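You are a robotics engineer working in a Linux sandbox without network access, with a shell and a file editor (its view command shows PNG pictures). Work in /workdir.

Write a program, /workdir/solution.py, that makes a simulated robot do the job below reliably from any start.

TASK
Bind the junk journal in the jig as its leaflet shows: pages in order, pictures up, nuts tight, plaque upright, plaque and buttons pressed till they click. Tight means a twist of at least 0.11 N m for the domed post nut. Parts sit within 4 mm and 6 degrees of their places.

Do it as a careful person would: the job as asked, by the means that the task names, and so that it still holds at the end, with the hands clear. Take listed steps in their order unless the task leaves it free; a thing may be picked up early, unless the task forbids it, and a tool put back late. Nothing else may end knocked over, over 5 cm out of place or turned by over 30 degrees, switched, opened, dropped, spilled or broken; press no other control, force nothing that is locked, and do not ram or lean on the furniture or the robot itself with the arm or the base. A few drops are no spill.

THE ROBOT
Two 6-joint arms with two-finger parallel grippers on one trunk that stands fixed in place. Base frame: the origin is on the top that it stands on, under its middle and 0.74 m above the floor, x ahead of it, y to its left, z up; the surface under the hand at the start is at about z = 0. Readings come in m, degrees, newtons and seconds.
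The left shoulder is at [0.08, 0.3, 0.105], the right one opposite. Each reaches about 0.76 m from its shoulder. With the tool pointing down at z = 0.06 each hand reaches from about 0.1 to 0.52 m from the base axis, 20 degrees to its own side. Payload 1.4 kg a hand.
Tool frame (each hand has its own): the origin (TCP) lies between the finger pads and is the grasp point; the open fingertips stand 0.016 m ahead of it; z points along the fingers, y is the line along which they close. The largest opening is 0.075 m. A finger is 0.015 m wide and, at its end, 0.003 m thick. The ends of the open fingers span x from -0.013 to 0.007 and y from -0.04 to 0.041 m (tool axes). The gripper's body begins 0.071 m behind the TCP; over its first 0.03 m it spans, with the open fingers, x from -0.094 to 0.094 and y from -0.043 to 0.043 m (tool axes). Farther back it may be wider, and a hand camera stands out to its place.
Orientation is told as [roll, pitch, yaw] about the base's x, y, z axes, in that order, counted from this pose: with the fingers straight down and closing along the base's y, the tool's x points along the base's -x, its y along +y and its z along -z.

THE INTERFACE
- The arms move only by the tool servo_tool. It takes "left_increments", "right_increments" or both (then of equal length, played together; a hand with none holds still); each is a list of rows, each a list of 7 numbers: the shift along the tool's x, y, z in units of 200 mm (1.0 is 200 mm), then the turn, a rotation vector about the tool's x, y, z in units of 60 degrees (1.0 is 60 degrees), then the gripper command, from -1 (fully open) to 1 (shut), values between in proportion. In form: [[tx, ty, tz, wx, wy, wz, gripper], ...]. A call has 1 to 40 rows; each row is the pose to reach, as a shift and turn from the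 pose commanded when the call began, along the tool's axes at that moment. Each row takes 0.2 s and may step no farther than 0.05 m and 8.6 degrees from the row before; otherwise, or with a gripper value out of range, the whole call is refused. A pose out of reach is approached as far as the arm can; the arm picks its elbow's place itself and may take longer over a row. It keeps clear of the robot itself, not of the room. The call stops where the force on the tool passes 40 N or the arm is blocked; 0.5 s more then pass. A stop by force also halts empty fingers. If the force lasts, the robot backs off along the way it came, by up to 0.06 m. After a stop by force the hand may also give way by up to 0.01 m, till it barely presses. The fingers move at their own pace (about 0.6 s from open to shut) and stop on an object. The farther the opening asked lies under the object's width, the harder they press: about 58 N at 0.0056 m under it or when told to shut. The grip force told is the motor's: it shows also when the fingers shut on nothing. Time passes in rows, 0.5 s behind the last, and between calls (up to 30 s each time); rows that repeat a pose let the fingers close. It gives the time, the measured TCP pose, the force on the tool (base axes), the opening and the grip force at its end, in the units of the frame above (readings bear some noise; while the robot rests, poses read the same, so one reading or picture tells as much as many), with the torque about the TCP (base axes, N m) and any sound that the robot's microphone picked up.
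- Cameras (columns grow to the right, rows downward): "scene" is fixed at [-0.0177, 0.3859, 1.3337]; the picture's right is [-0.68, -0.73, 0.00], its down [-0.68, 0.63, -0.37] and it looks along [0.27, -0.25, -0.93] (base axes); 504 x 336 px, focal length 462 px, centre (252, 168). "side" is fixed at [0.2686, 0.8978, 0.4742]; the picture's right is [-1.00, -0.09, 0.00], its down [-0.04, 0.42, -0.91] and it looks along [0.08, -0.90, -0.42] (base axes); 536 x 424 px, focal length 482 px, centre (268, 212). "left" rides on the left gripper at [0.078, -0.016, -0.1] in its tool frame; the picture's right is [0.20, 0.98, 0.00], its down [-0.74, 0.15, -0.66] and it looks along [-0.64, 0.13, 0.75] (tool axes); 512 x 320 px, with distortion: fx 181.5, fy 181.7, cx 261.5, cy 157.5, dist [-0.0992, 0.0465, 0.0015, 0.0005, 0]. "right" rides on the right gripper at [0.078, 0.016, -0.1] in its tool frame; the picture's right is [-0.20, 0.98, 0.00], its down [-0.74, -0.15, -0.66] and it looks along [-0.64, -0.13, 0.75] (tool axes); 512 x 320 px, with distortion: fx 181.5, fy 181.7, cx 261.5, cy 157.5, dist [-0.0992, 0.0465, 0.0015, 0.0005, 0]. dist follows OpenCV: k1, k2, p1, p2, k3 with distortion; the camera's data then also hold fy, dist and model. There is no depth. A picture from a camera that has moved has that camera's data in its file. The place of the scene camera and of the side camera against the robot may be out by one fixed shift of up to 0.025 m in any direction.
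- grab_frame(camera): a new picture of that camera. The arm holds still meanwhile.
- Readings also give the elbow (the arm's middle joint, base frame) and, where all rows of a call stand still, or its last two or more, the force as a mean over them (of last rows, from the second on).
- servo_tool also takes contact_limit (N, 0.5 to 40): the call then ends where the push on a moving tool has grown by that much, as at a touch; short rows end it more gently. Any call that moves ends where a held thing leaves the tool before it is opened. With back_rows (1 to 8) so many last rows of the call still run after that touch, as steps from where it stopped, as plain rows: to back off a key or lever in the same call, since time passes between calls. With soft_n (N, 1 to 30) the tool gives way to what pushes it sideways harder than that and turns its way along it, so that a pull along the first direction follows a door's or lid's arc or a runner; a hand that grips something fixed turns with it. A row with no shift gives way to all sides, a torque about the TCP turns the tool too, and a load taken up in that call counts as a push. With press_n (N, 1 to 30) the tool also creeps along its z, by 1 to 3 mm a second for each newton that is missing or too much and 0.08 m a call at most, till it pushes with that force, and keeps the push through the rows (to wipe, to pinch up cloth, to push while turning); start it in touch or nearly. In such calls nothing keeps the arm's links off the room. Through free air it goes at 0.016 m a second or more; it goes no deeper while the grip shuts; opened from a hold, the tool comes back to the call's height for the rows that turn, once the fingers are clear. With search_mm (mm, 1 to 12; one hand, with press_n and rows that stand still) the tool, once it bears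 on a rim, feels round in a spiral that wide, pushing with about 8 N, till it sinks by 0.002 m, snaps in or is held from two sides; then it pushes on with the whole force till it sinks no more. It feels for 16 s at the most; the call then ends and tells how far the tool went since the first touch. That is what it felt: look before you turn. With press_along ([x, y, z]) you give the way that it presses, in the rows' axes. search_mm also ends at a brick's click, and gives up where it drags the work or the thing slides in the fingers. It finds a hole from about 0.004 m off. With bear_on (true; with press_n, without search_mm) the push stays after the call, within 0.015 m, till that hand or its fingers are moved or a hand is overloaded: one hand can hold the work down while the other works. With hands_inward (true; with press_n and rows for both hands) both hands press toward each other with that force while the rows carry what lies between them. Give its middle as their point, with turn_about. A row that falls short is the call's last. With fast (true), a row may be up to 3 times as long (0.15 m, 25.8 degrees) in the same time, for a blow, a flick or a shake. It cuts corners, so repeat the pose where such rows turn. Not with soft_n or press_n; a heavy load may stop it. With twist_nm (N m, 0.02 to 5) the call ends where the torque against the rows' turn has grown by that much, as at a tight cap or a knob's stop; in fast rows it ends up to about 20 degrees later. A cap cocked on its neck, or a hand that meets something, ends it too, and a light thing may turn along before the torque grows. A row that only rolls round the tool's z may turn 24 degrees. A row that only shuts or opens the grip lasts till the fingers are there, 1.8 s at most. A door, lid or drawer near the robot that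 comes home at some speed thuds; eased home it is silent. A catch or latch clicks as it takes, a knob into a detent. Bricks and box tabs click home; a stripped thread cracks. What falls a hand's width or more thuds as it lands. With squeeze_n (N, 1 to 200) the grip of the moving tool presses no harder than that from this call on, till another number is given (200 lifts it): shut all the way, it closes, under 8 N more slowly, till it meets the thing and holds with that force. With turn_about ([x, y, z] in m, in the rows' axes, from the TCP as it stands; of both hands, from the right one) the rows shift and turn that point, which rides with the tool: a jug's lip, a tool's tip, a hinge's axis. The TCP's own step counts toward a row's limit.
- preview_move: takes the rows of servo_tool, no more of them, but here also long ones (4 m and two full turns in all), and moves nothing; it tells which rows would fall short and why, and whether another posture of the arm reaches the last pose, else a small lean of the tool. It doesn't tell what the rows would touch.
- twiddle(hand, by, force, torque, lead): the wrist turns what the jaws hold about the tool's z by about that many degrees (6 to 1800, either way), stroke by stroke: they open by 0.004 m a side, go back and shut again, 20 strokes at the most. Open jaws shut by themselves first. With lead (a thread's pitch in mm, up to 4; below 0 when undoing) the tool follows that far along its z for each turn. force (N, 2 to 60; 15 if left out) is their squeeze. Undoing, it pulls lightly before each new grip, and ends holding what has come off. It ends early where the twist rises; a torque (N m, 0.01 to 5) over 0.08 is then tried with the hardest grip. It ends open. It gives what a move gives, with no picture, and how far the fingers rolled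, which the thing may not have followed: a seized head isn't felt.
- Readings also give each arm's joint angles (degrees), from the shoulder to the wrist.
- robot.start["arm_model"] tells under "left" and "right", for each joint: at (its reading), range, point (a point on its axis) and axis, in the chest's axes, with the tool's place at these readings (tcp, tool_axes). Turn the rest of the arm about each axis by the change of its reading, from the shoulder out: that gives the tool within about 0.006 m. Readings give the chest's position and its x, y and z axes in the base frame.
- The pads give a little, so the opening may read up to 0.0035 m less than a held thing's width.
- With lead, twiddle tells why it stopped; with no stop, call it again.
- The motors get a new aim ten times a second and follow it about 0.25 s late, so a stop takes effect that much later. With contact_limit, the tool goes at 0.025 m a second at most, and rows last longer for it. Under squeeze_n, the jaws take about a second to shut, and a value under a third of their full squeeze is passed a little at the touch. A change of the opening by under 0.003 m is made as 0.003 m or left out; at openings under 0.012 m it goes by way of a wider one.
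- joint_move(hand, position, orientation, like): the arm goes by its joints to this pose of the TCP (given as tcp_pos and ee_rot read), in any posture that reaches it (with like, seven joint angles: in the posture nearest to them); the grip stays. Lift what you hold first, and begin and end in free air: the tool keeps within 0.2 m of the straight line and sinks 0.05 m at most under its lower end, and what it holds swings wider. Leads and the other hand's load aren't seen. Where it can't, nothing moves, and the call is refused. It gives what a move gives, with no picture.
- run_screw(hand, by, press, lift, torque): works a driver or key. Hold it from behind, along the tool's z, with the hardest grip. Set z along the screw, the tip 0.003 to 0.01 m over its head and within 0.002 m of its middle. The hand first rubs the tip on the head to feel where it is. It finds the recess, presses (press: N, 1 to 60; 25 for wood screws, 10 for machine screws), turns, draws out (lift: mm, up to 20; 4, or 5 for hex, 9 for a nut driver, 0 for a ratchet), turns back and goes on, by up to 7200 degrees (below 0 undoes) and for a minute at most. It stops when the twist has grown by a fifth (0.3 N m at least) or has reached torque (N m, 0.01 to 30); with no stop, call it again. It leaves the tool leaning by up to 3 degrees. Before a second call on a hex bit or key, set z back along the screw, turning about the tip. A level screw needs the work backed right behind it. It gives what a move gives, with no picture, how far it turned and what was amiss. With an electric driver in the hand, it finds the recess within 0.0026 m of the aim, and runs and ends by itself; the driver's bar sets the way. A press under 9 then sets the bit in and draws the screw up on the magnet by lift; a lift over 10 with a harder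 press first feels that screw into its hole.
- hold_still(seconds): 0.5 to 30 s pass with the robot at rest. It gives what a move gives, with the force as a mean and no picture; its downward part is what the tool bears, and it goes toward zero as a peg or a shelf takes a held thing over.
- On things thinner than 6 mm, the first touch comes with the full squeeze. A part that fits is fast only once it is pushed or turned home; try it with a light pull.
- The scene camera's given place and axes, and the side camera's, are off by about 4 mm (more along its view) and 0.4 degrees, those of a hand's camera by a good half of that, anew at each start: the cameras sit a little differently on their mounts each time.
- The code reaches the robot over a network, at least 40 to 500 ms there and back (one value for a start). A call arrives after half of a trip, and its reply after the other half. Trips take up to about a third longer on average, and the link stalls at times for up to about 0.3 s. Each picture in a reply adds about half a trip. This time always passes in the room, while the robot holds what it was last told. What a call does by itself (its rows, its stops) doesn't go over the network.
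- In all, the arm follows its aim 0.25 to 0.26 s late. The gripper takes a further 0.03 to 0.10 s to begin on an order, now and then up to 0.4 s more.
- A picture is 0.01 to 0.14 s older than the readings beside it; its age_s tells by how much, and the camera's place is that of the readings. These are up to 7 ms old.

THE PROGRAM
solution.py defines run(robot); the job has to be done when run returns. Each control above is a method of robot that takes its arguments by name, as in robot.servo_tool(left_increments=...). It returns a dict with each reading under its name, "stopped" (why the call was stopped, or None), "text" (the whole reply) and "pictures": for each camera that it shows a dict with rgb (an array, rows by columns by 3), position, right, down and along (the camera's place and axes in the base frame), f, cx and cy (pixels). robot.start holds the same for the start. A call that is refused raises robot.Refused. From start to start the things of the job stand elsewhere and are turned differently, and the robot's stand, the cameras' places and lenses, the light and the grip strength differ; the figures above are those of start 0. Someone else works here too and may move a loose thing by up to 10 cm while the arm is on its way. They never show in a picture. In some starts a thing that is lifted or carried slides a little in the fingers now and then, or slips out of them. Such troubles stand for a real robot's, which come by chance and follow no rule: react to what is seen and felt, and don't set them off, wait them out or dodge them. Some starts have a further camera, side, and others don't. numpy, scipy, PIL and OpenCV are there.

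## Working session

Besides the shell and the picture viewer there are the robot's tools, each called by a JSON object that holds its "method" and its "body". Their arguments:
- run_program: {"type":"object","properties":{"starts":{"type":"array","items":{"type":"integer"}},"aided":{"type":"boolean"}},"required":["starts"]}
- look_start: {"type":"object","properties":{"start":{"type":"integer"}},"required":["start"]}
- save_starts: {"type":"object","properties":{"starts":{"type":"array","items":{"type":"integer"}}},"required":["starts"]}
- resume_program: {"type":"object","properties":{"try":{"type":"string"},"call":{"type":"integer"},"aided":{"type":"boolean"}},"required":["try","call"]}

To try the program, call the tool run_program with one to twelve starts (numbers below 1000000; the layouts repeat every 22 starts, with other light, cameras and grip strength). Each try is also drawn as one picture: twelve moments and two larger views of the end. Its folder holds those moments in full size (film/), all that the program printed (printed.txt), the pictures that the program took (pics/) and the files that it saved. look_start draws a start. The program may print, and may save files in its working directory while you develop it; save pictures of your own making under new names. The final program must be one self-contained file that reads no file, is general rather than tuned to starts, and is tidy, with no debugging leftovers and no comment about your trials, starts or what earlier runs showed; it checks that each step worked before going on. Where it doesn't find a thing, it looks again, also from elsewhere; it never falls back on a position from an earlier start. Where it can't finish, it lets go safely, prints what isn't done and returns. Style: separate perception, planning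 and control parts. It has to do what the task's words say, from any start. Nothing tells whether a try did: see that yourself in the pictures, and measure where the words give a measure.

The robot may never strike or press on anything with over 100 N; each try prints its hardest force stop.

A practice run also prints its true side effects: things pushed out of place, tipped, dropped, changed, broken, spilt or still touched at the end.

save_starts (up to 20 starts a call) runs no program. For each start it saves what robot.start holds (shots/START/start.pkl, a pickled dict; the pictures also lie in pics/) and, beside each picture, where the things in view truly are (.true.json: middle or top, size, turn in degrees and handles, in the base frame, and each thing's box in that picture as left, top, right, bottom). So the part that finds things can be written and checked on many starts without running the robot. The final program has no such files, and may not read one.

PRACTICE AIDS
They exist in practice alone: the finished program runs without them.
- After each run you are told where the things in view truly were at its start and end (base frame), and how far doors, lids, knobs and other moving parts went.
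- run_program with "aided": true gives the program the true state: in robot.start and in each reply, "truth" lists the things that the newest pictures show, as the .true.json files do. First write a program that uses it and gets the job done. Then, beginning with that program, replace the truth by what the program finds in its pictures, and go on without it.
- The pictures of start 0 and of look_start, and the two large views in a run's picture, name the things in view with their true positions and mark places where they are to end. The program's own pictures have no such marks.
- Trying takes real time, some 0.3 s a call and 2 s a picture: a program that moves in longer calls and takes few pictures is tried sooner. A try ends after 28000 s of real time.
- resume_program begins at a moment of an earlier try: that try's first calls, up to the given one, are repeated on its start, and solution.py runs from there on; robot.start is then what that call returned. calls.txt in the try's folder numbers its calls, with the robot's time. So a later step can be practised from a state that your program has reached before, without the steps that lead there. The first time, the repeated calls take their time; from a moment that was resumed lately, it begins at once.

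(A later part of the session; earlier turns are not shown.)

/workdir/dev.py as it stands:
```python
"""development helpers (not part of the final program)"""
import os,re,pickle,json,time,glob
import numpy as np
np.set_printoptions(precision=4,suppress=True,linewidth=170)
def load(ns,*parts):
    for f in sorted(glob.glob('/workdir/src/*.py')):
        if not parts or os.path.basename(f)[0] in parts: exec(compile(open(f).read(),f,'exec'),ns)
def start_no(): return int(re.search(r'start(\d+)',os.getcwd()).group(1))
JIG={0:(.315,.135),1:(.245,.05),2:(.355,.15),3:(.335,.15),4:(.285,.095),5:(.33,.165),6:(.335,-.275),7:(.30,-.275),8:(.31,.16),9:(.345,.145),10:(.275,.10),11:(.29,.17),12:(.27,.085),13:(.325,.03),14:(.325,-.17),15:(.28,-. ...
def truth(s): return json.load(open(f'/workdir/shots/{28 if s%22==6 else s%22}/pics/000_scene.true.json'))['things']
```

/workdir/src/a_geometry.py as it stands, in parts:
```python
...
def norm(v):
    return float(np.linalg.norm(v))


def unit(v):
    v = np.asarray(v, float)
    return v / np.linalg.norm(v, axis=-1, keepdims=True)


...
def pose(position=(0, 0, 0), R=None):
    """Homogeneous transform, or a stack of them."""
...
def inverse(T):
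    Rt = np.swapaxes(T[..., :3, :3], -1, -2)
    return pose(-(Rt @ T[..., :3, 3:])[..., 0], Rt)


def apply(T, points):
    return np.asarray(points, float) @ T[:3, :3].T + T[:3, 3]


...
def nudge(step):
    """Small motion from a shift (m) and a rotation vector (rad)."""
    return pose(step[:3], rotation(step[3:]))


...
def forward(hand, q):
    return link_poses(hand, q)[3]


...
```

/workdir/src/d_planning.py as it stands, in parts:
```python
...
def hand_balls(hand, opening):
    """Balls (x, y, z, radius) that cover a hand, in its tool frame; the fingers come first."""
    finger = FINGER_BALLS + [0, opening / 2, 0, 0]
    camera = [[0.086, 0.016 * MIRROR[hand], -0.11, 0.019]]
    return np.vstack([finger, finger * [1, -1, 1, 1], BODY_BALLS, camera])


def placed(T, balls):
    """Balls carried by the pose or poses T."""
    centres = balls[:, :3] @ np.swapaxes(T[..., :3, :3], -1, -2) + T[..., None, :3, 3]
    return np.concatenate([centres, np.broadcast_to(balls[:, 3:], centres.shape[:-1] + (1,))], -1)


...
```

```bash
cd /workdir
cat > src/b_vision.py <<'E'
# =============================================================================
# Perception: pictures, shapes, and fitting a shape to its edges
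# =============================================================================

UNKNOWN = (np.nan, np.nan, np.nan)


def tones(rgb):
    """Log brightness, warmth and greenness of colours; shadows change only the first."""
    r, g, b = np.moveaxis(np.log(np.asarray(rgb, np.float32) + 12), -1, 0)
    return np.stack([(r + g + b) / 3, r - b, 1.5 * (g - (r + b) / 2)], -1)


def sample(image, uv):
    """Bilinear samples of an image at pixel positions (..., 2)."""
    flat = np.asarray(uv, np.float32).reshape(-1, 2)
    count = len(flat)
    grid = np.resize(flat, (count // 512 + 1, 512, 2))
    out = cv2.remap(image, grid, None, cv2.INTER_LINEAR, borderMode=cv2.BORDER_REPLICATE)
    return out.reshape((-1,) + image.shape[2:])[:count].reshape(np.shape(uv)[:-1] + image.shape[2:])


class View:
    """One picture, its lens, the camera's pose T, and the balls of the robot that hide things in it."""

    def __init__(self, picture, T=None, hiding=np.zeros((0, 4))):
        self.rgb = np.ascontiguousarray(picture["rgb"], np.float32)
        self.tones = tones(cv2.GaussianBlur(self.rgb, (0, 0), 0.6))
        self.f = np.array([picture["f"], picture.get("fy", picture["f"])], float)
        self.centre = np.array([picture["cx"], picture["cy"]], float)
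        self.lens = np.array(picture.get("dist", np.zeros(5)), float)
        axes = np.stack([picture["right"], picture["down"], picture["along"]], 1)
        self.told = pose(picture["position"], Rotation.from_matrix(axes).as_matrix())
        self.T = self.told if T is None else T
        self.hiding = hiding

    @property
    def eye(self):
        return self.T[:3, 3]

    def project(self, points):
        d = (np.asarray(points, float) - self.eye) @ self.T[:3, :3]
        depth = np.maximum(d[..., 2], 1e-3)
        x, y = np.clip(d[..., 0] / depth, -3, 3), np.clip(d[..., 1] / depth, -3, 3)
        k1, k2, p1, p2, k3 = self.lens
        r2 = x * x + y * y
        gain = 1 + r2 * (k1 + r2 * (k2 + r2 * k3))
        return np.stack([x * gain + 2 * p1 * x * y + p2 * (r2 + 2 * x * x),
                         y * gain + p1 * (r2 + 2 * y * y) + 2 * p2 * x * y], -1) * self.f + self.centre

    def rays(self, uv):
        K = np.array([[self.f[0], 0, self.centre[0]], [0, self.f[1], self.centre[1]], [0, 0, 1]])
        xy = cv2.undistortPointsIter(np.asarray(uv, float).reshape(-1, 1, 2), K, self.lens, None, None,
                                     (cv2.TERM_CRITERIA_COUNT, 20, 0))[:, 0]
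        return unit(np.c_[xy, np.ones(len(xy))] @ self.T[:3, :3].T)

    def on_level(self, uv, height):
        rays = self.rays(uv)
        return self.eye + rays * ((height - self.eye[2]) / rays[:, 2])[:, None]

    def within(self, uv, border=3):
        size = np.array(self.rgb.shape[1::-1]) - 1
        return ((uv >= border) & (uv <= size - border)).all(-1)

    def shows(self, points, border=3):
        return self.within(self.project(points), border) & ~hidden(self.eye, points, self.hiding)

    def plan(self, T, half, step):
        """The picture as seen square on to the x-y plane of T: rows along x, columns along y."""
        x, y = (np.arange(-round(h / step), round(h / step) + 1) * step for h in half)
        points = apply(T, np.stack(np.broadcast_arrays(x[:, None], y[None], 0.0), -1))
        uv = self.project(points)
        return sample(self.rgb, uv), self.within(uv, 1), points


def hidden(eye, points, balls):
    """Which points lie behind one of the balls, seen from the eye."""
    rays, centres = np.asarray(points, float) - eye, balls[:, :3] - eye
    length = np.linalg.norm(rays, axis=-1, keepdims=True)
    along = rays @ centres.T / length
    inside = balls[:, 3] ** 2 - (centres ** 2).sum(1) + along ** 2
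    entry = along - np.sqrt(np.maximum(inside, 0))
    return ((inside > 0) & (entry > 0.012) & (entry < length + 0.004)).any(-1)


class Block:
    """A box of one colour; `top` is the colour of its +z face where that differs."""

    def __init__(self, centre, size, colour, top=None, R=None, edges=True):
        self.T, self.half = pose(centre, R), np.asarray(size, float) / 2
        self.tones, self.edges = tones([colour, top or colour]), edges

    def outline(self, eye, spacing):
        points, tangents = [], []
        for a in range(3):
            count = int(2 * self.half[a] / spacing)
            b, c = (a + 1) % 3, (a + 2) % 3
            for sb in (-1, 1):
                for sc in (-1, 1):
                    if count and (sb * eye[b] > self.half[b] or sc * eye[c] > self.half[c]):
                        p = np.zeros((count, 3))
                        p[:, a] = ((np.arange(count) + 0.5) / count * 2 - 1) * self.half[a]
                        p[:, b], p[:, c] = sb * self.half[b], sc * self.half[c]
                        points.append(p)
                        tangents.append(np.tile(np.eye(3)[a], (count, 1)))
        return points, tangents

    def hit(self, eye, rays):
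        """Where rays from the eye enter, in ray lengths, and whether that is on the top."""
        with np.errstate(divide="ignore", invalid="ignore"):
            a, b = (-self.half - eye) / rays, (self.half - eye) / rays
        near, far = np.minimum(a, b), np.maximum(a, b)
        entry = near.max(1)
        return np.where((entry < far.min(1)) & (entry > 0), entry, np.inf), (near[:, 2] >= entry) & (eye[2] > 0)


class Round(Block):
    """An upright cylinder."""

    def __init__(self, centre, diameter, height, colour, top=None, edges=True):
        super().__init__(centre, (diameter, diameter, height), colour, top, edges=edges)

    def outline(self, eye, spacing):
        r, h = self.half[0], self.half[2]
        a = np.linspace(0, 2 * np.pi, max(12, int(2 * np.pi * r / spacing)), endpoint=False)
        ring = np.stack([np.cos(a), np.sin(a), 0 * a], 1)
        levels = (-h, h) if h > 3e-4 else (h,)
        points, tangents = [r * ring + z * Z for z in levels], [np.cross(Z, ring)] * len(levels)
        count, reach = int(2 * h / spacing), np.hypot(eye[0], eye[1])
        if count and reach > 2 * r:
            for side in (-1, 1):
                b = np.arctan2(eye[1], eye[0]) + side * np.arccos(r / reach)
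                z = ((np.arange(count) + 0.5) / count * 2 - 1) * h
                points.append(r * np.array([np.cos(b), np.sin(b), 0]) + z[:, None] * Z)
                tangents.append(np.tile(Z, (count, 1)))
        return points, tangents

    def hit(self, eye, rays):
        a, b = (rays[:, :2] ** 2).sum(1), rays[:, :2] @ eye[:2]
        with np.errstate(divide="ignore", invalid="ignore"):
            root = np.sqrt(b * b - a * (eye[:2] @ eye[:2] - self.half[0] ** 2))
            low, high = (-self.half[2] - eye[2]) / rays[:, 2], (self.half[2] - eye[2]) / rays[:, 2]
            cap = np.minimum(low, high)
            entry, leave = np.maximum((-b - root) / a, cap), np.minimum((-b + root) / a, np.maximum(low, high))
        return np.where((entry < leave) & (entry > 0), entry, np.inf), (cap >= entry) & (eye[2] > 0)


def cast(eye, points, things, behind):
    """Tones met by the rays from the eye through the points, and how far along; things are (pose, solids)."""
    reach, seen = np.full(len(points), np.inf), np.tile(tones(behind), (len(points), 1))
    for T, solids in things:
        for solid in solids:
            into = inverse(T @ solid.T)
            t, top = solid.hit(apply(into, eye), (points - eye) @ into[:3, :3].T)
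            nearer = t < reach
            reach[nearer], seen[nearer] = t[nearer], solid.tones[top[nearer].astype(int)]
    return seen, reach


class Edges:
    """The edges of a shape that one view should show, with the change of tone expected across each."""

    def __init__(self, view, shape, T, around=(), behind=UNKNOWN, pixels=3.0):
        spacing = pixels * norm(T[:3, 3] - view.eye) / view.f[0]
        points, tangents, owner = [np.zeros((0, 3))], [np.zeros((0, 3))], []
        for n, solid in enumerate(shape):
            if solid.edges:
                for p, t in zip(*solid.outline(apply(inverse(T @ solid.T), view.eye), spacing)):
                    points.append(apply(solid.T, p))
                    tangents.append(t @ solid.T[:3, :3].T)
                    owner += [n] * len(p)
        local = np.vstack(points)
        points, tangents = apply(T, local), np.vstack(tangents) @ T[:3, :3].T
        rays = points - view.eye
        across = unit(np.cross(tangents, rays) + 1e-12) * np.linalg.norm(rays, axis=1, keepdims=True) / view.f[0]
        things = [(T, shape), *around]
        seen, reach = cast(view.eye, np.vstack([points - 0.7 * across, points + 0.7 * across, points]), things, behind)
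        (before, after, _), reach = np.split(seen, 3), np.split(reach, 3)[2]
        change = after - before
        same = np.abs(change).max(1) < 0.02
        keep = (reach > 0.996) & ~same & view.shows(points) & ~(np.isnan(before[:, 0]) & np.isnan(after[:, 0]))
        uv = view.project(points)
        along = unit(view.project(points + 1e-4 * tangents) - uv + 1e-12)
        normal = np.stack([-along[:, 1], along[:, 0]], 1)
        normal *= np.sign(((view.project(points + across) - uv) * normal).sum(1, keepdims=True))
        self.view, self.local, self.normal = view, local[keep], normal[keep]
        self.change, self.owner = change[keep].astype(np.float32), np.array(owner, int)[keep]

    def __len__(self):
        return len(self.local)

    def likeness(self, change):
        """How well measured changes of tone (points, ..., 3) suit the expected ones: 0 to about 1."""
        expected = self.change.reshape((len(self),) + (1,) * (change.ndim - 2) + (3,))
        size = np.sqrt((change ** 2).sum(-1)) + 1e-6
        wanted = np.sqrt((expected ** 2).sum(-1))
        cosine = np.maximum((change * expected).sum(-1) / (size * wanted), 0)
        known = cosine ** 2 * size / (size + np.minimum(0.25 * wanted, 0.2))
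        return np.where(np.isnan(wanted), 0.8 * size / (size + 0.12), known)

    def scores(self, uv, image, width):
        """Likeness at pixel positions (points, trials, 2)."""
        step = width * self.normal[:, None]
        return self.likeness(sample(image, uv + step) - sample(image, uv - step)) * self.view.within(uv, 0)

    def measure(self, uv, reach):
        """Offset along the normal to the best edge within reach, and its likeness."""
        t = np.arange(-reach - 1.5, reach + 1.51, 0.5)
        along = self.normal[:, ::-1] * [1, -1]
        line = uv[:, None] + t[:, None] * self.normal[:, None]
        colours = sum(sample(self.view.rgb, line + k * along[:, None]) for k in (-1, 0, 1)) / 3
        shade = tones(colours)
        like = self.likeness(shade[:, 4:] - shade[:, :-4])
        slope = np.linalg.norm(colours[:, 4:] - colours[:, :-4], axis=-1) + 1e-6
        t, rows = t[2:-2], np.arange(len(uv))
        peak = (slope[:, 1:-1] >= slope[:, :-2]) & (slope[:, 1:-1] >= slope[:, 2:])
        best = 1 + np.argmax(like[:, 1:-1] * peak * np.exp(-0.5 * (t[1:-1] / (reach + 0.5)) ** 2), axis=1)
        a, b, c = (slope[rows, best + k] for k in (-1, 0, 1))
        fine = np.clip((a - c) / np.minimum(2 * (a - 2 * b + c), -1e-6), -0.5, 0.5)
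        return t[best] + 0.5 * fine, like[rows, best] * peak[rows, best - 1]


def freedoms(shift, degrees, axes=None, pivot=(0, 0, 0)):
    """Expected errors of a pose, as rows of shift and turn: along and about `axes`, turning about `pivot`."""
    axes = np.eye(3) if axes is None else axes
    shifts = [np.r_[s * a, 0, 0, 0] for s, a in zip(np.broadcast_to(shift, 3), axes.T) if s]
    spins = [np.radians(d) * np.r_[np.cross(pivot, a), a] for d, a in zip(np.broadcast_to(degrees, 3), axes.T) if d]
    return np.array(shifts + spins).reshape(-1, 6)


def camera_freedoms(view, T, shift, degrees):
    """The same for an object at T, as they come from a doubt about the camera's pose."""
    return freedoms(shift, degrees, pivot=apply(inverse(T), view.eye))


class Fit:
    """Fits the pose of a shape to one or more views. `loose` holds the expected errors of the guess."""

    def __init__(self, views, shape, guess, loose, around=(), behind=UNKNOWN):
        self.views, self.shape, self.guess, self.loose = views, shape, guess, loose
        self.around, self.behind = around, behind
        self.x = np.zeros(len(loose))
        self.edges, self.likeness, self.offsets = [], np.zeros(0), np.zeros(0)
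        self.information = np.zeros((len(loose), len(loose)))

    @property
    def T(self):
        return self.guess @ nudge(self.x @ self.loose)

    def find_edges(self, pixels):
        found = [Edges(view, self.shape, self.T, self.around, self.behind, pixels) for view in self.views]
        self.edges = [edges for edges in found if len(edges)]

    def pixels(self, edges):
        """Pixel positions of the edge points and their derivatives (points, 2, freedoms)."""
        T = self.T
        moves = self.loose[:, None, :3] + np.cross(self.loose[:, None, 3:], edges.local)
        uv = edges.view.project(apply(T, edges.local))
        return uv, np.moveaxis(edges.view.project(apply(T, edges.local + 0.01 * moves)) - uv, 0, -1) / 0.01

    def search(self, tries=1500, keep=6, pixels=6.0):
        """Looks widely for the pose, from blurred to sharp, and then refines it."""
        self.find_edges(pixels)
        if not self.edges:
            return self
        rng = np.random.default_rng(0)
        linear = [self.pixels(edges) for edges in self.edges]
        slopes = np.vstack([np.einsum("nik,ni->nk", J, e.normal) for (_, J), e in zip(linear, self.edges)])
        stiffness = slopes.T @ slopes / len(slopes)
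        seeds, spread = self.x[None], np.eye(len(self.x))
        for width in (4.0, 3.0, 2.0, 1.4, 1.0):
            if width > 1.5 and np.trace(stiffness) < width ** 2:
                continue
            trials = seeds[np.arange(tries) % len(seeds)]
            trials[len(seeds):] += rng.normal(size=(tries - len(seeds), len(self.x))) @ spread.T
            score = sum(e.scores((uv[..., None] + J @ (trials - self.x).T).transpose(0, 2, 1).astype(np.float32),
                                 cv2.GaussianBlur(e.view.tones, (0, 0), 0.4 * width), width).sum(0)
                        for (uv, J), e in zip(linear, self.edges)) / len(slopes) - 0.003 * (trials ** 2).sum(1)
            order, seeds = np.argsort(-score)[:200], []
            for x in trials[order]:
                if len(seeds) < keep and all((x - s) @ stiffness @ (x - s) > width ** 2 for s in seeds):
                    seeds.append(x)
            seeds, tries = np.array(seeds), max(tries * 2 // 3, 400)
            spread = np.linalg.cholesky(np.linalg.inv(2 * np.eye(len(self.x)) + stiffness * len(self.x) / width ** 2))
        results = []
        for x in seeds[:3]:
            self.x = x.copy()
            self.refine((2.5, 1.5), pixels)
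            results.append((self.match - 0.003 * self.x @ self.x, self.x))
        self.x = max(results, key=lambda result: result[0])[1]
        return self.refine((1.5, 1.5))

    def refine(self, reaches=(4, 3, 2, 1.5, 1.5), pixels=3.0):
        """Draws the shape onto the nearest suitable edges."""
        for n, reach in enumerate(reaches):
            if n % 3 == 0:
                self.find_edges(pixels)
            if not self.edges:
                self.likeness = self.offsets = np.zeros(0)
                return self
            parts = []
            for edges in self.edges:
                uv, J = self.pixels(edges)
                parts.append((np.einsum("nik,ni->nk", J, edges.normal), *edges.measure(uv, reach)))
            slopes, offsets, self.likeness = (np.concatenate(part) for part in zip(*parts))
            step = np.zeros(len(self.x))
            for scale in (0.6 * reach, 0.4 * reach, 0.3 * reach, 0.3 * reach):
                weight = pixels / 3 * self.likeness ** 2 / (1 + ((offsets - slopes @ step) / scale) ** 2) ** 2
                self.information = slopes.T @ (weight[:, None] * slopes)
                step = np.linalg.solve(self.information + np.eye(len(step)), slopes.T @ (weight * offsets) - self.x)
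            self.x, self.offsets = self.x + step, offsets - slopes @ step
        return self

    @property
    def support(self):
        """Per edge point: how well the picture bears it out."""
        return self.likeness * np.exp(-0.5 * (self.offsets / 0.7) ** 2)

    @property
    def match(self):
        return float(self.support.sum() / (len(self.offsets) + 3))
E
cat > src/c_things.py <<'E'
# =============================================================================
# Perception: the things of the job
# =============================================================================

TABLE, WOOD, DARK_WOOD, BRASS = (185, 175, 158), (185, 130, 80), (80, 55, 45), (150, 110, 45)
LEDGER, MAROON = (190, 175, 130), (60, 22, 28)

JIG_SIZE = np.array([0.164, 0.122, 0.04])
COVER_SIZE = np.array([0.142, 0.102, 0.004])
LINING = 0.044
POSTS = np.array([[-0.04, 0.038, 0.071], [0.04, 0.038, 0.071]])
POST_DIAMETER = 0.0045


def jig_shape():
    fences = [((0, 0.0545), (0.12, 0.006)), ((0, -0.0555), (0.1, 0.008)),
              ((0.0755, 0), (0.008, 0.08)), ((-0.0755, 0), (0.008, 0.08))]
    return ([Block((0, 0, JIG_SIZE[2] / 2), JIG_SIZE, WOOD),
             Block((0, 0, LINING - 0.002), COVER_SIZE, MAROON, LEDGER)]
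            + [Block((*at, 0.042), (*size, 0.004), DARK_WOOD) for at, size in fences]
            + [Round((x, y, (z + LINING) / 2), POST_DIAMETER, z - LINING, BRASS) for x, y, z in POSTS])
E
cat >> dev.py <<'E'
def draw(fit,scale=3,crop=True,pad=15,vi=0):
    import cv2
    v=fit.views[vi];im=cv2.resize(np.clip(v.rgb,0,255).astype(np.uint8)[...,::-1],None,fx=scale,fy=scale,interpolation=cv2.INTER_CUBIC).copy()
    k=0;UV=None
    for e in fit.edges:
        s=fit.support[k:k+len(e)] if len(fit.offsets) else np.zeros(len(e));k+=len(e)
        if e.view is not v: continue
        T=fit.T;UV=v.project(e.local@T[:3,:3].T+T[:3,3])
        for (u,w),q in zip(UV,s): cv2.circle(im,(int((u+.5)*scale),int((w+.5)*scale)),1,(0,255,0) if q>.3 else (0,0,255),-1)
    if crop and UV is not None:
        a=np.maximum(UV.min(0)-pad,0)*scale;b=(UV.max(0)+pad)*scale;im=im[int(a[1]):int(b[1]),int(a[0]):int(b[0])]
    return im
def sheet(ims,out,cols=4,size=(400,300),labels=None):
    import cv2
    rows=-(-len(ims)//cols);M=np.zeros((rows*size[1],cols*size[0],3),np.uint8)
    for k,im in enumerate(ims):
        if im is None or not im.size: continue
        s=min(size[0]/im.shape[1],size[1]/im.shape[0]);im=cv2.resize(im,(max(1,int(im.shape[1]*s)),max(1,int(im.shape[0]*s))),interpolation=cv2.INTER_AREA if s<1 else cv2.INTER_CUBIC)
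        y,x=k//cols*size[1],k%cols*size[0];M[y:y+im.shape[0],x:x+im.shape[1]]=im
        if labels:
            for c,t in(((0,0,0),3),((0,255,255),1)): cv2.putText(M,str(labels[k]),(x+2,y+13),0,.45,c,t)
    cv2.imwrite(out,M)
E
cat > t2.py <<'E'
import dev,pickle,time;dev.load(globals())
out={};ims=[];lab=[]
for s in (0,1,7,14):
    L=pickle.load(open(f'runs/006_start{s}/log.pkl','rb'));J=pose([*dev.JIG[s],0]);t=time.time();ms=[]
    for i,l in enumerate(L):
        h=l['cam'];q=np.array(l['st'][h+'_joint angles'])[[0,1,3,4,5,6]]
        v=View(l['pic'],hiding=placed(forward(h,q),hand_balls(h,0)[:-1]))
        f=Fit([v],jig_shape(),J,camera_freedoms(v,J,.012,3),behind=TABLE).search(4000)
        f=Fit([v],jig_shape(),f.T,camera_freedoms(v,J,.006,2),behind=TABLE).search(800)
        out[s,i]=(h,q,l['cmd'],J@inverse(f.T)@v.T,v.told,f.match);ms.append(f.match)
        if i%11==0: ims.append(dev.draw(f));lab.append(f'{s} {i} {f.match:.2f}')
    print(s,time.time()-t,np.round(ms,2))
pickle.dump(out,open('/tmp/poses.pkl','wb'));dev.sheet(ims,'v/a.png',4,(450,330),lab)
E
python3 t2.py
```

```text
0 11.0853431224823 [0.43 0.46 0.44 0.49 0.46 0.53 0.5  0.45 0.44 0.43 0.47 0.45 0.45 0.5  0.47 0.5  0.54 0.49 0.47 0.53 0.49 0.54 0.47 0.46 0.45 0.44 0.47 0.53 0.47 0.44 0.45 0.51 0.52
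 0.48 0.5  0.48 0.49 0.37 0.51 0.47 0.45 0.49 0.53 0.52]
1 10.358041763305664 [0.58 0.51 0.53 0.48 0.49 0.53 0.48 0.52 0.54 0.57 0.54 0.51 0.48 0.5  0.45 0.5  0.51 0.5  0.55 0.55 0.53 0.5  0.34 0.37 0.44 0.41 0.41 0.38 0.41 0.35 0.4  0.41 0.42
 0.36 0.37 0.4  0.4  0.52 0.39 0.4  0.41 0.4  0.39 0.38]
7 11.09977674484253 [0.5  0.52 0.56 0.55 0.5  0.48 0.54 0.51 0.58 0.53 0.51 0.55 0.5  0.49 0.49 0.56 0.52 0.51 0.58 0.57 0.48 0.5  0.48 0.45 0.51 0.43 0.47 0.48 0.43 0.46 0.49 0.38 0.43
 0.44 0.47 0.43 0.45 0.37 0.37 0.5  0.45 0.45 0.45 0.47]
14 10.902954816818237 [0.43 0.5  0.5  0.49 0.46 0.51 0.47 0.46 0.49 0.42 0.5  0.46 0.49 0.46 0.47 0.44 0.48 0.49 0.45 0.5  0.49 0.45 0.47 0.45 0.44 0.47 0.46 0.46 0.45 0.42 0.4  0.41 0.5
 0.48 0.41 0.52 0.43 0.41 0.5  0.41 0.46 0.45 0.47 0.48]
```

View /workdir/v/a.png

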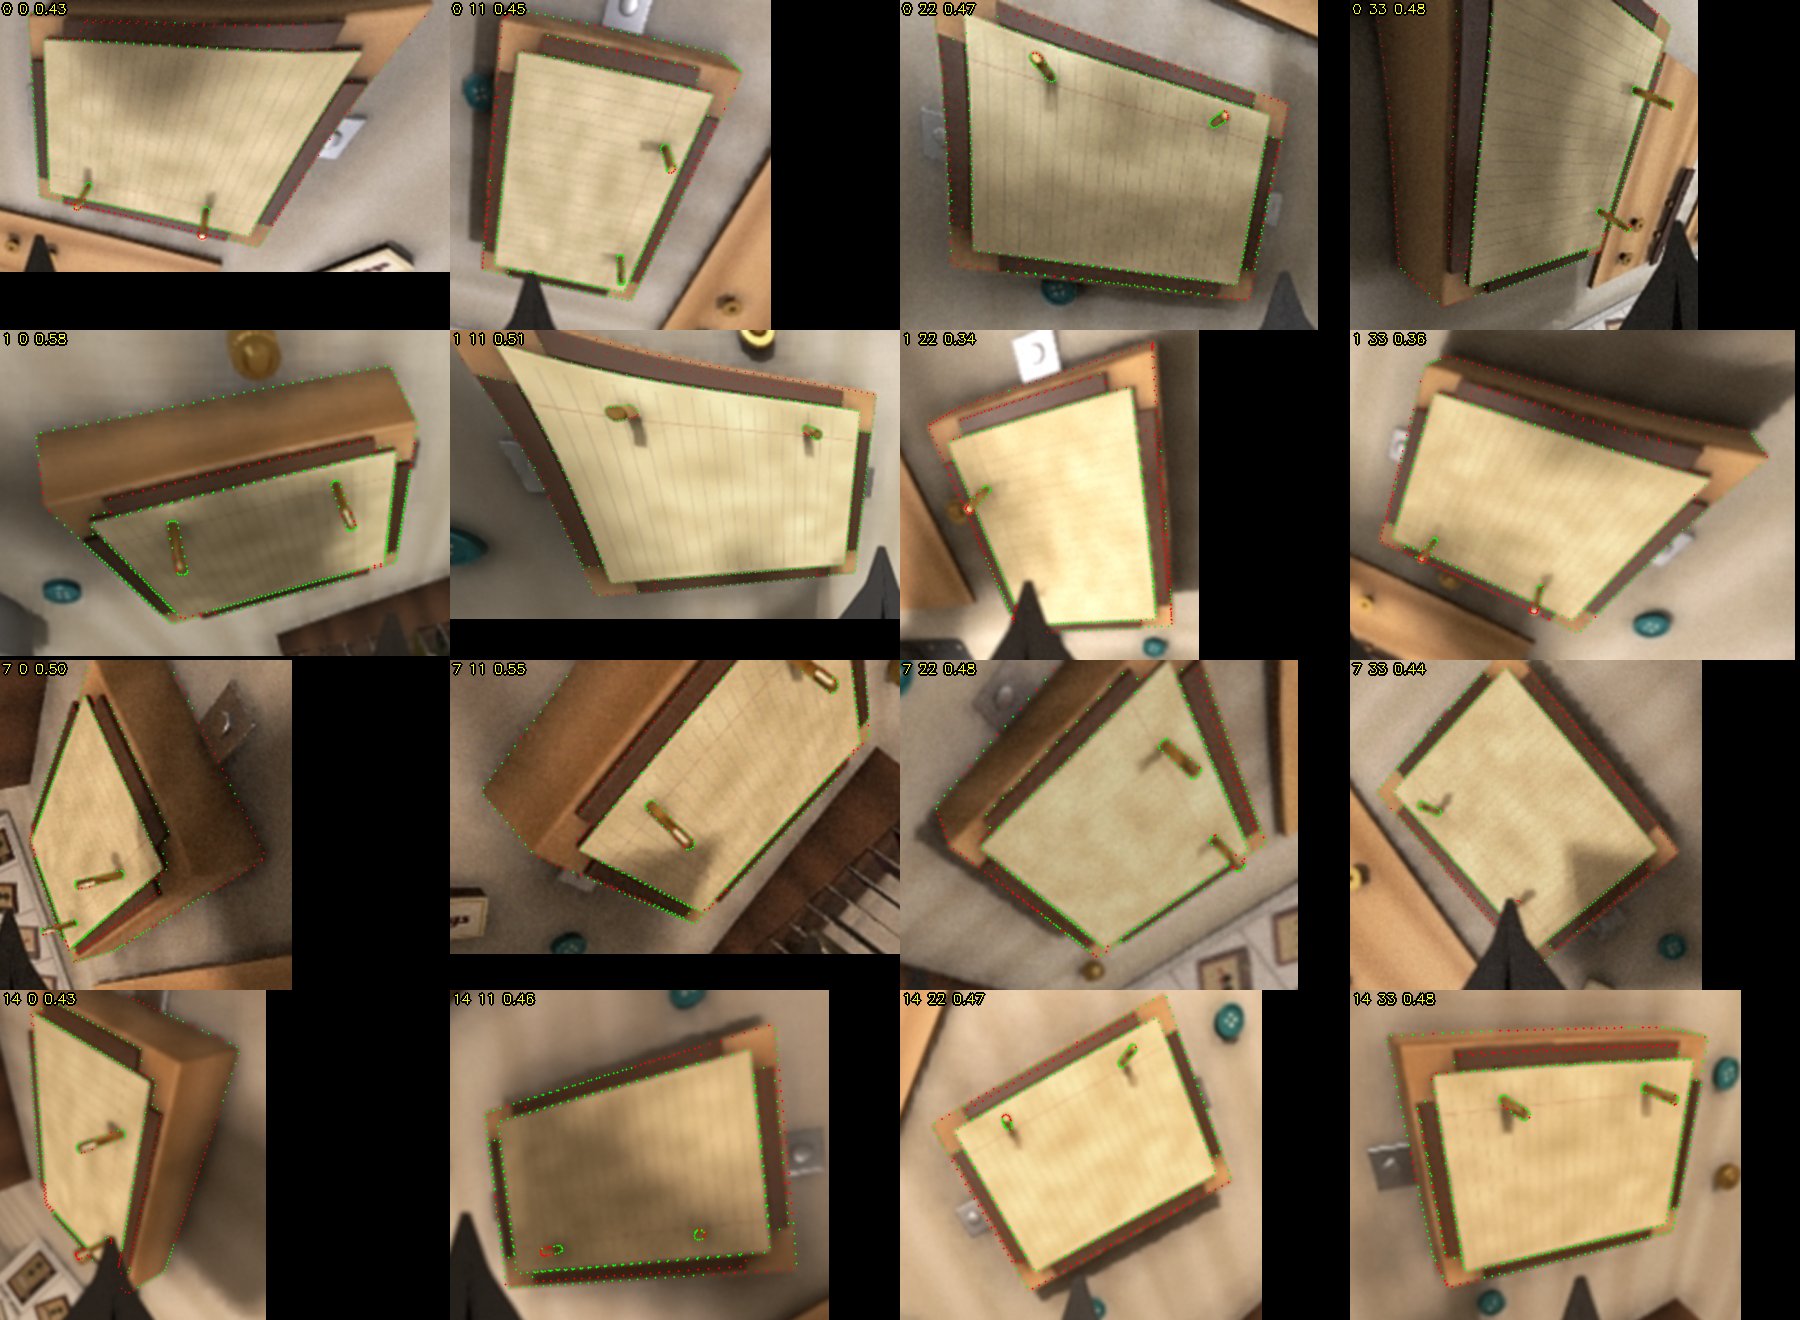

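```bash
cd /workdir; cat > t3.py <<'E'
import dev,pickle,time;dev.load(globals())
out=pickle.load(open('/tmp/poses.pkl','rb'));V=[]
for s in (0,1,7,14):
    L=pickle.load(open(f'runs/006_start{s}/log.pkl','rb'));J=pose([*dev.JIG[s],0])
    for i,l in enumerate(L):
        h,q,c,T,_,m=out[s,i]
        if (s,h)!=(1,'right'): V.append(View(l['pic'],inverse(J)@T,placed(inverse(J)@forward(h,q),hand_balls(h,0)[:-1])))
names='bx by bz H lx l0 l1 rx r0 r1 ey e0 e1 fz px py pz pd cx cy'.split()
p=np.array([.082,.061,.04,0,.06,.0515,.0595,.05,.0515,.0595,.04,.0715,.0795,.044,.04,.038,.071,.0045,.071,.051])
def shape(p):
    bx,by,bz,H,lx,l0,l1,rx,r0,r1,ey,e0,e1,fz,px,py,pz,pd,cx,cy=p
    fences=[((0,(l0+l1)/2),(2*lx,l1-l0)),((0,-(r0+r1)/2),(2*rx,r1-r0)),(((e0+e1)/2,0),(e1-e0,2*ey)),((-(e0+e1)/2,0),(e1-e0,2*ey))]
    return ([Block((0,0,(bz+H)/2),(2*bx,2*by,bz-H),WOOD),Block((0,0,(LINING+bz)/2),(2*cx,2*cy,LINING-bz),MAROON,LEDGER)]
      +[Block((*at,(fz+bz)/2),(*size,fz-bz),DARK_WOOD) for at,size in fences]+[Round((x,py,(pz+LINING)/2),pd,pz-LINING,BRASS) for x in(-px,px)])
def movept(e,S0,S1):
    o=np.zeros_like(e.local)
    for n,(a,b) in enumerate(zip(S0,S1)):
        m=e.owner==n;o[m]=(e.local[m]-a.T[:3,3])/a.half*b.half+b.T[:3,3]
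    return o
I=np.eye(4)
for it in range(7):
    S=shape(p);A=np.eye(len(p))*1e6;b=np.zeros(len(p));ms=[];A[-2,-2]=1e14
    Sd=[shape(p+1e-5*e) for e in np.eye(len(p))]
    for v in V:
        f=Fit([v],S,I,camera_freedoms(v,I,.01,3),behind=TABLE).refine((2,1.5));v.T=inverse(f.T)@v.T;ms.append(f.match)
        f=Fit([v],S,I,camera_freedoms(v,I,.01,3),behind=TABLE);f.find_edges(3);e=f.edges[0];uv,Jc=f.pixels(e)
        off,like=e.measure(uv,2.5 if it<3 else 1.5);w=like**2/(1+(off/1.2)**2)
        Jc=np.einsum('nik,ni->nk',Jc,e.normal);Jp=np.stack([((v.project(movept(e,S,s))-uv)*e.normal).sum(1)/1e-5 for s in Sd],1)
        Hc=np.linalg.inv(Jc.T@(w[:,None]*Jc)+np.eye(6));B=Jp.T@(w[:,None]*Jc)
        A+=Jp.T@(w[:,None]*Jp)-B@Hc@B.T;b+=Jp.T@(w*off)-B@Hc@(Jc.T@(w*off))
    p=p+1.3*np.linalg.solve(A,b)
    if it%2==0:print(np.mean(ms).round(3),' '.join(f'{n}={x*1000:.1f}' for n,x in zip(names,p)))
acc=0;W=0
for v in V:
    if v.eye[2]>.17:
        im,ok,P=v.plan(pose([0,0,.044]),(.11,.075),.0003);ok=ok&~hidden(v.eye,P,v.hiding);acc=acc+im*ok[...,None];W=W+ok
im=(acc/np.maximum(W,1)[...,None])[::-1,::-1,::-1].astype(np.uint8);cv2.imwrite('v/a.png',im)
E
python3 t3.py
```

```text
0.509 bx=81.5 by=61.1 bz=39.9 H=-0.1 lx=60.0 l0=50.8 l1=59.8 rx=50.6 r0=50.9 r1=59.6 ey=39.9 e0=71.0 e1=79.7 fz=43.8 px=40.1 py=37.8 pz=69.9 pd=4.4 cx=71.0 cy=50.9
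0.535 bx=81.4 by=61.2 bz=39.9 H=-0.0 lx=60.0 l0=50.9 l1=59.8 rx=52.1 r0=51.0 r1=59.5 ey=39.9 e0=71.0 e1=79.7 fz=43.8 px=40.1 py=37.8 pz=69.8 pd=4.5 cx=71.0 cy=50.9
0.535 bx=81.4 by=61.3 bz=39.8 H=0.0 lx=60.0 l0=50.9 l1=59.8 rx=53.3 r0=51.0 r1=59.5 ey=39.9 e0=71.0 e1=79.7 fz=43.8 px=40.1 py=37.8 pz=69.9 pd=4.5 cx=71.0 cy=50.9
0.535 bx=81.4 by=61.3 bz=39.8 H=0.0 lx=60.0 l0=50.9 l1=59.8 rx=54.4 r0=51.0 r1=59.5 ey=39.9 e0=71.0 e1=79.7 fz=43.8 px=40.1 py=37.8 pz=69.9 pd=4.5 cx=71.0 cy=50.9
```

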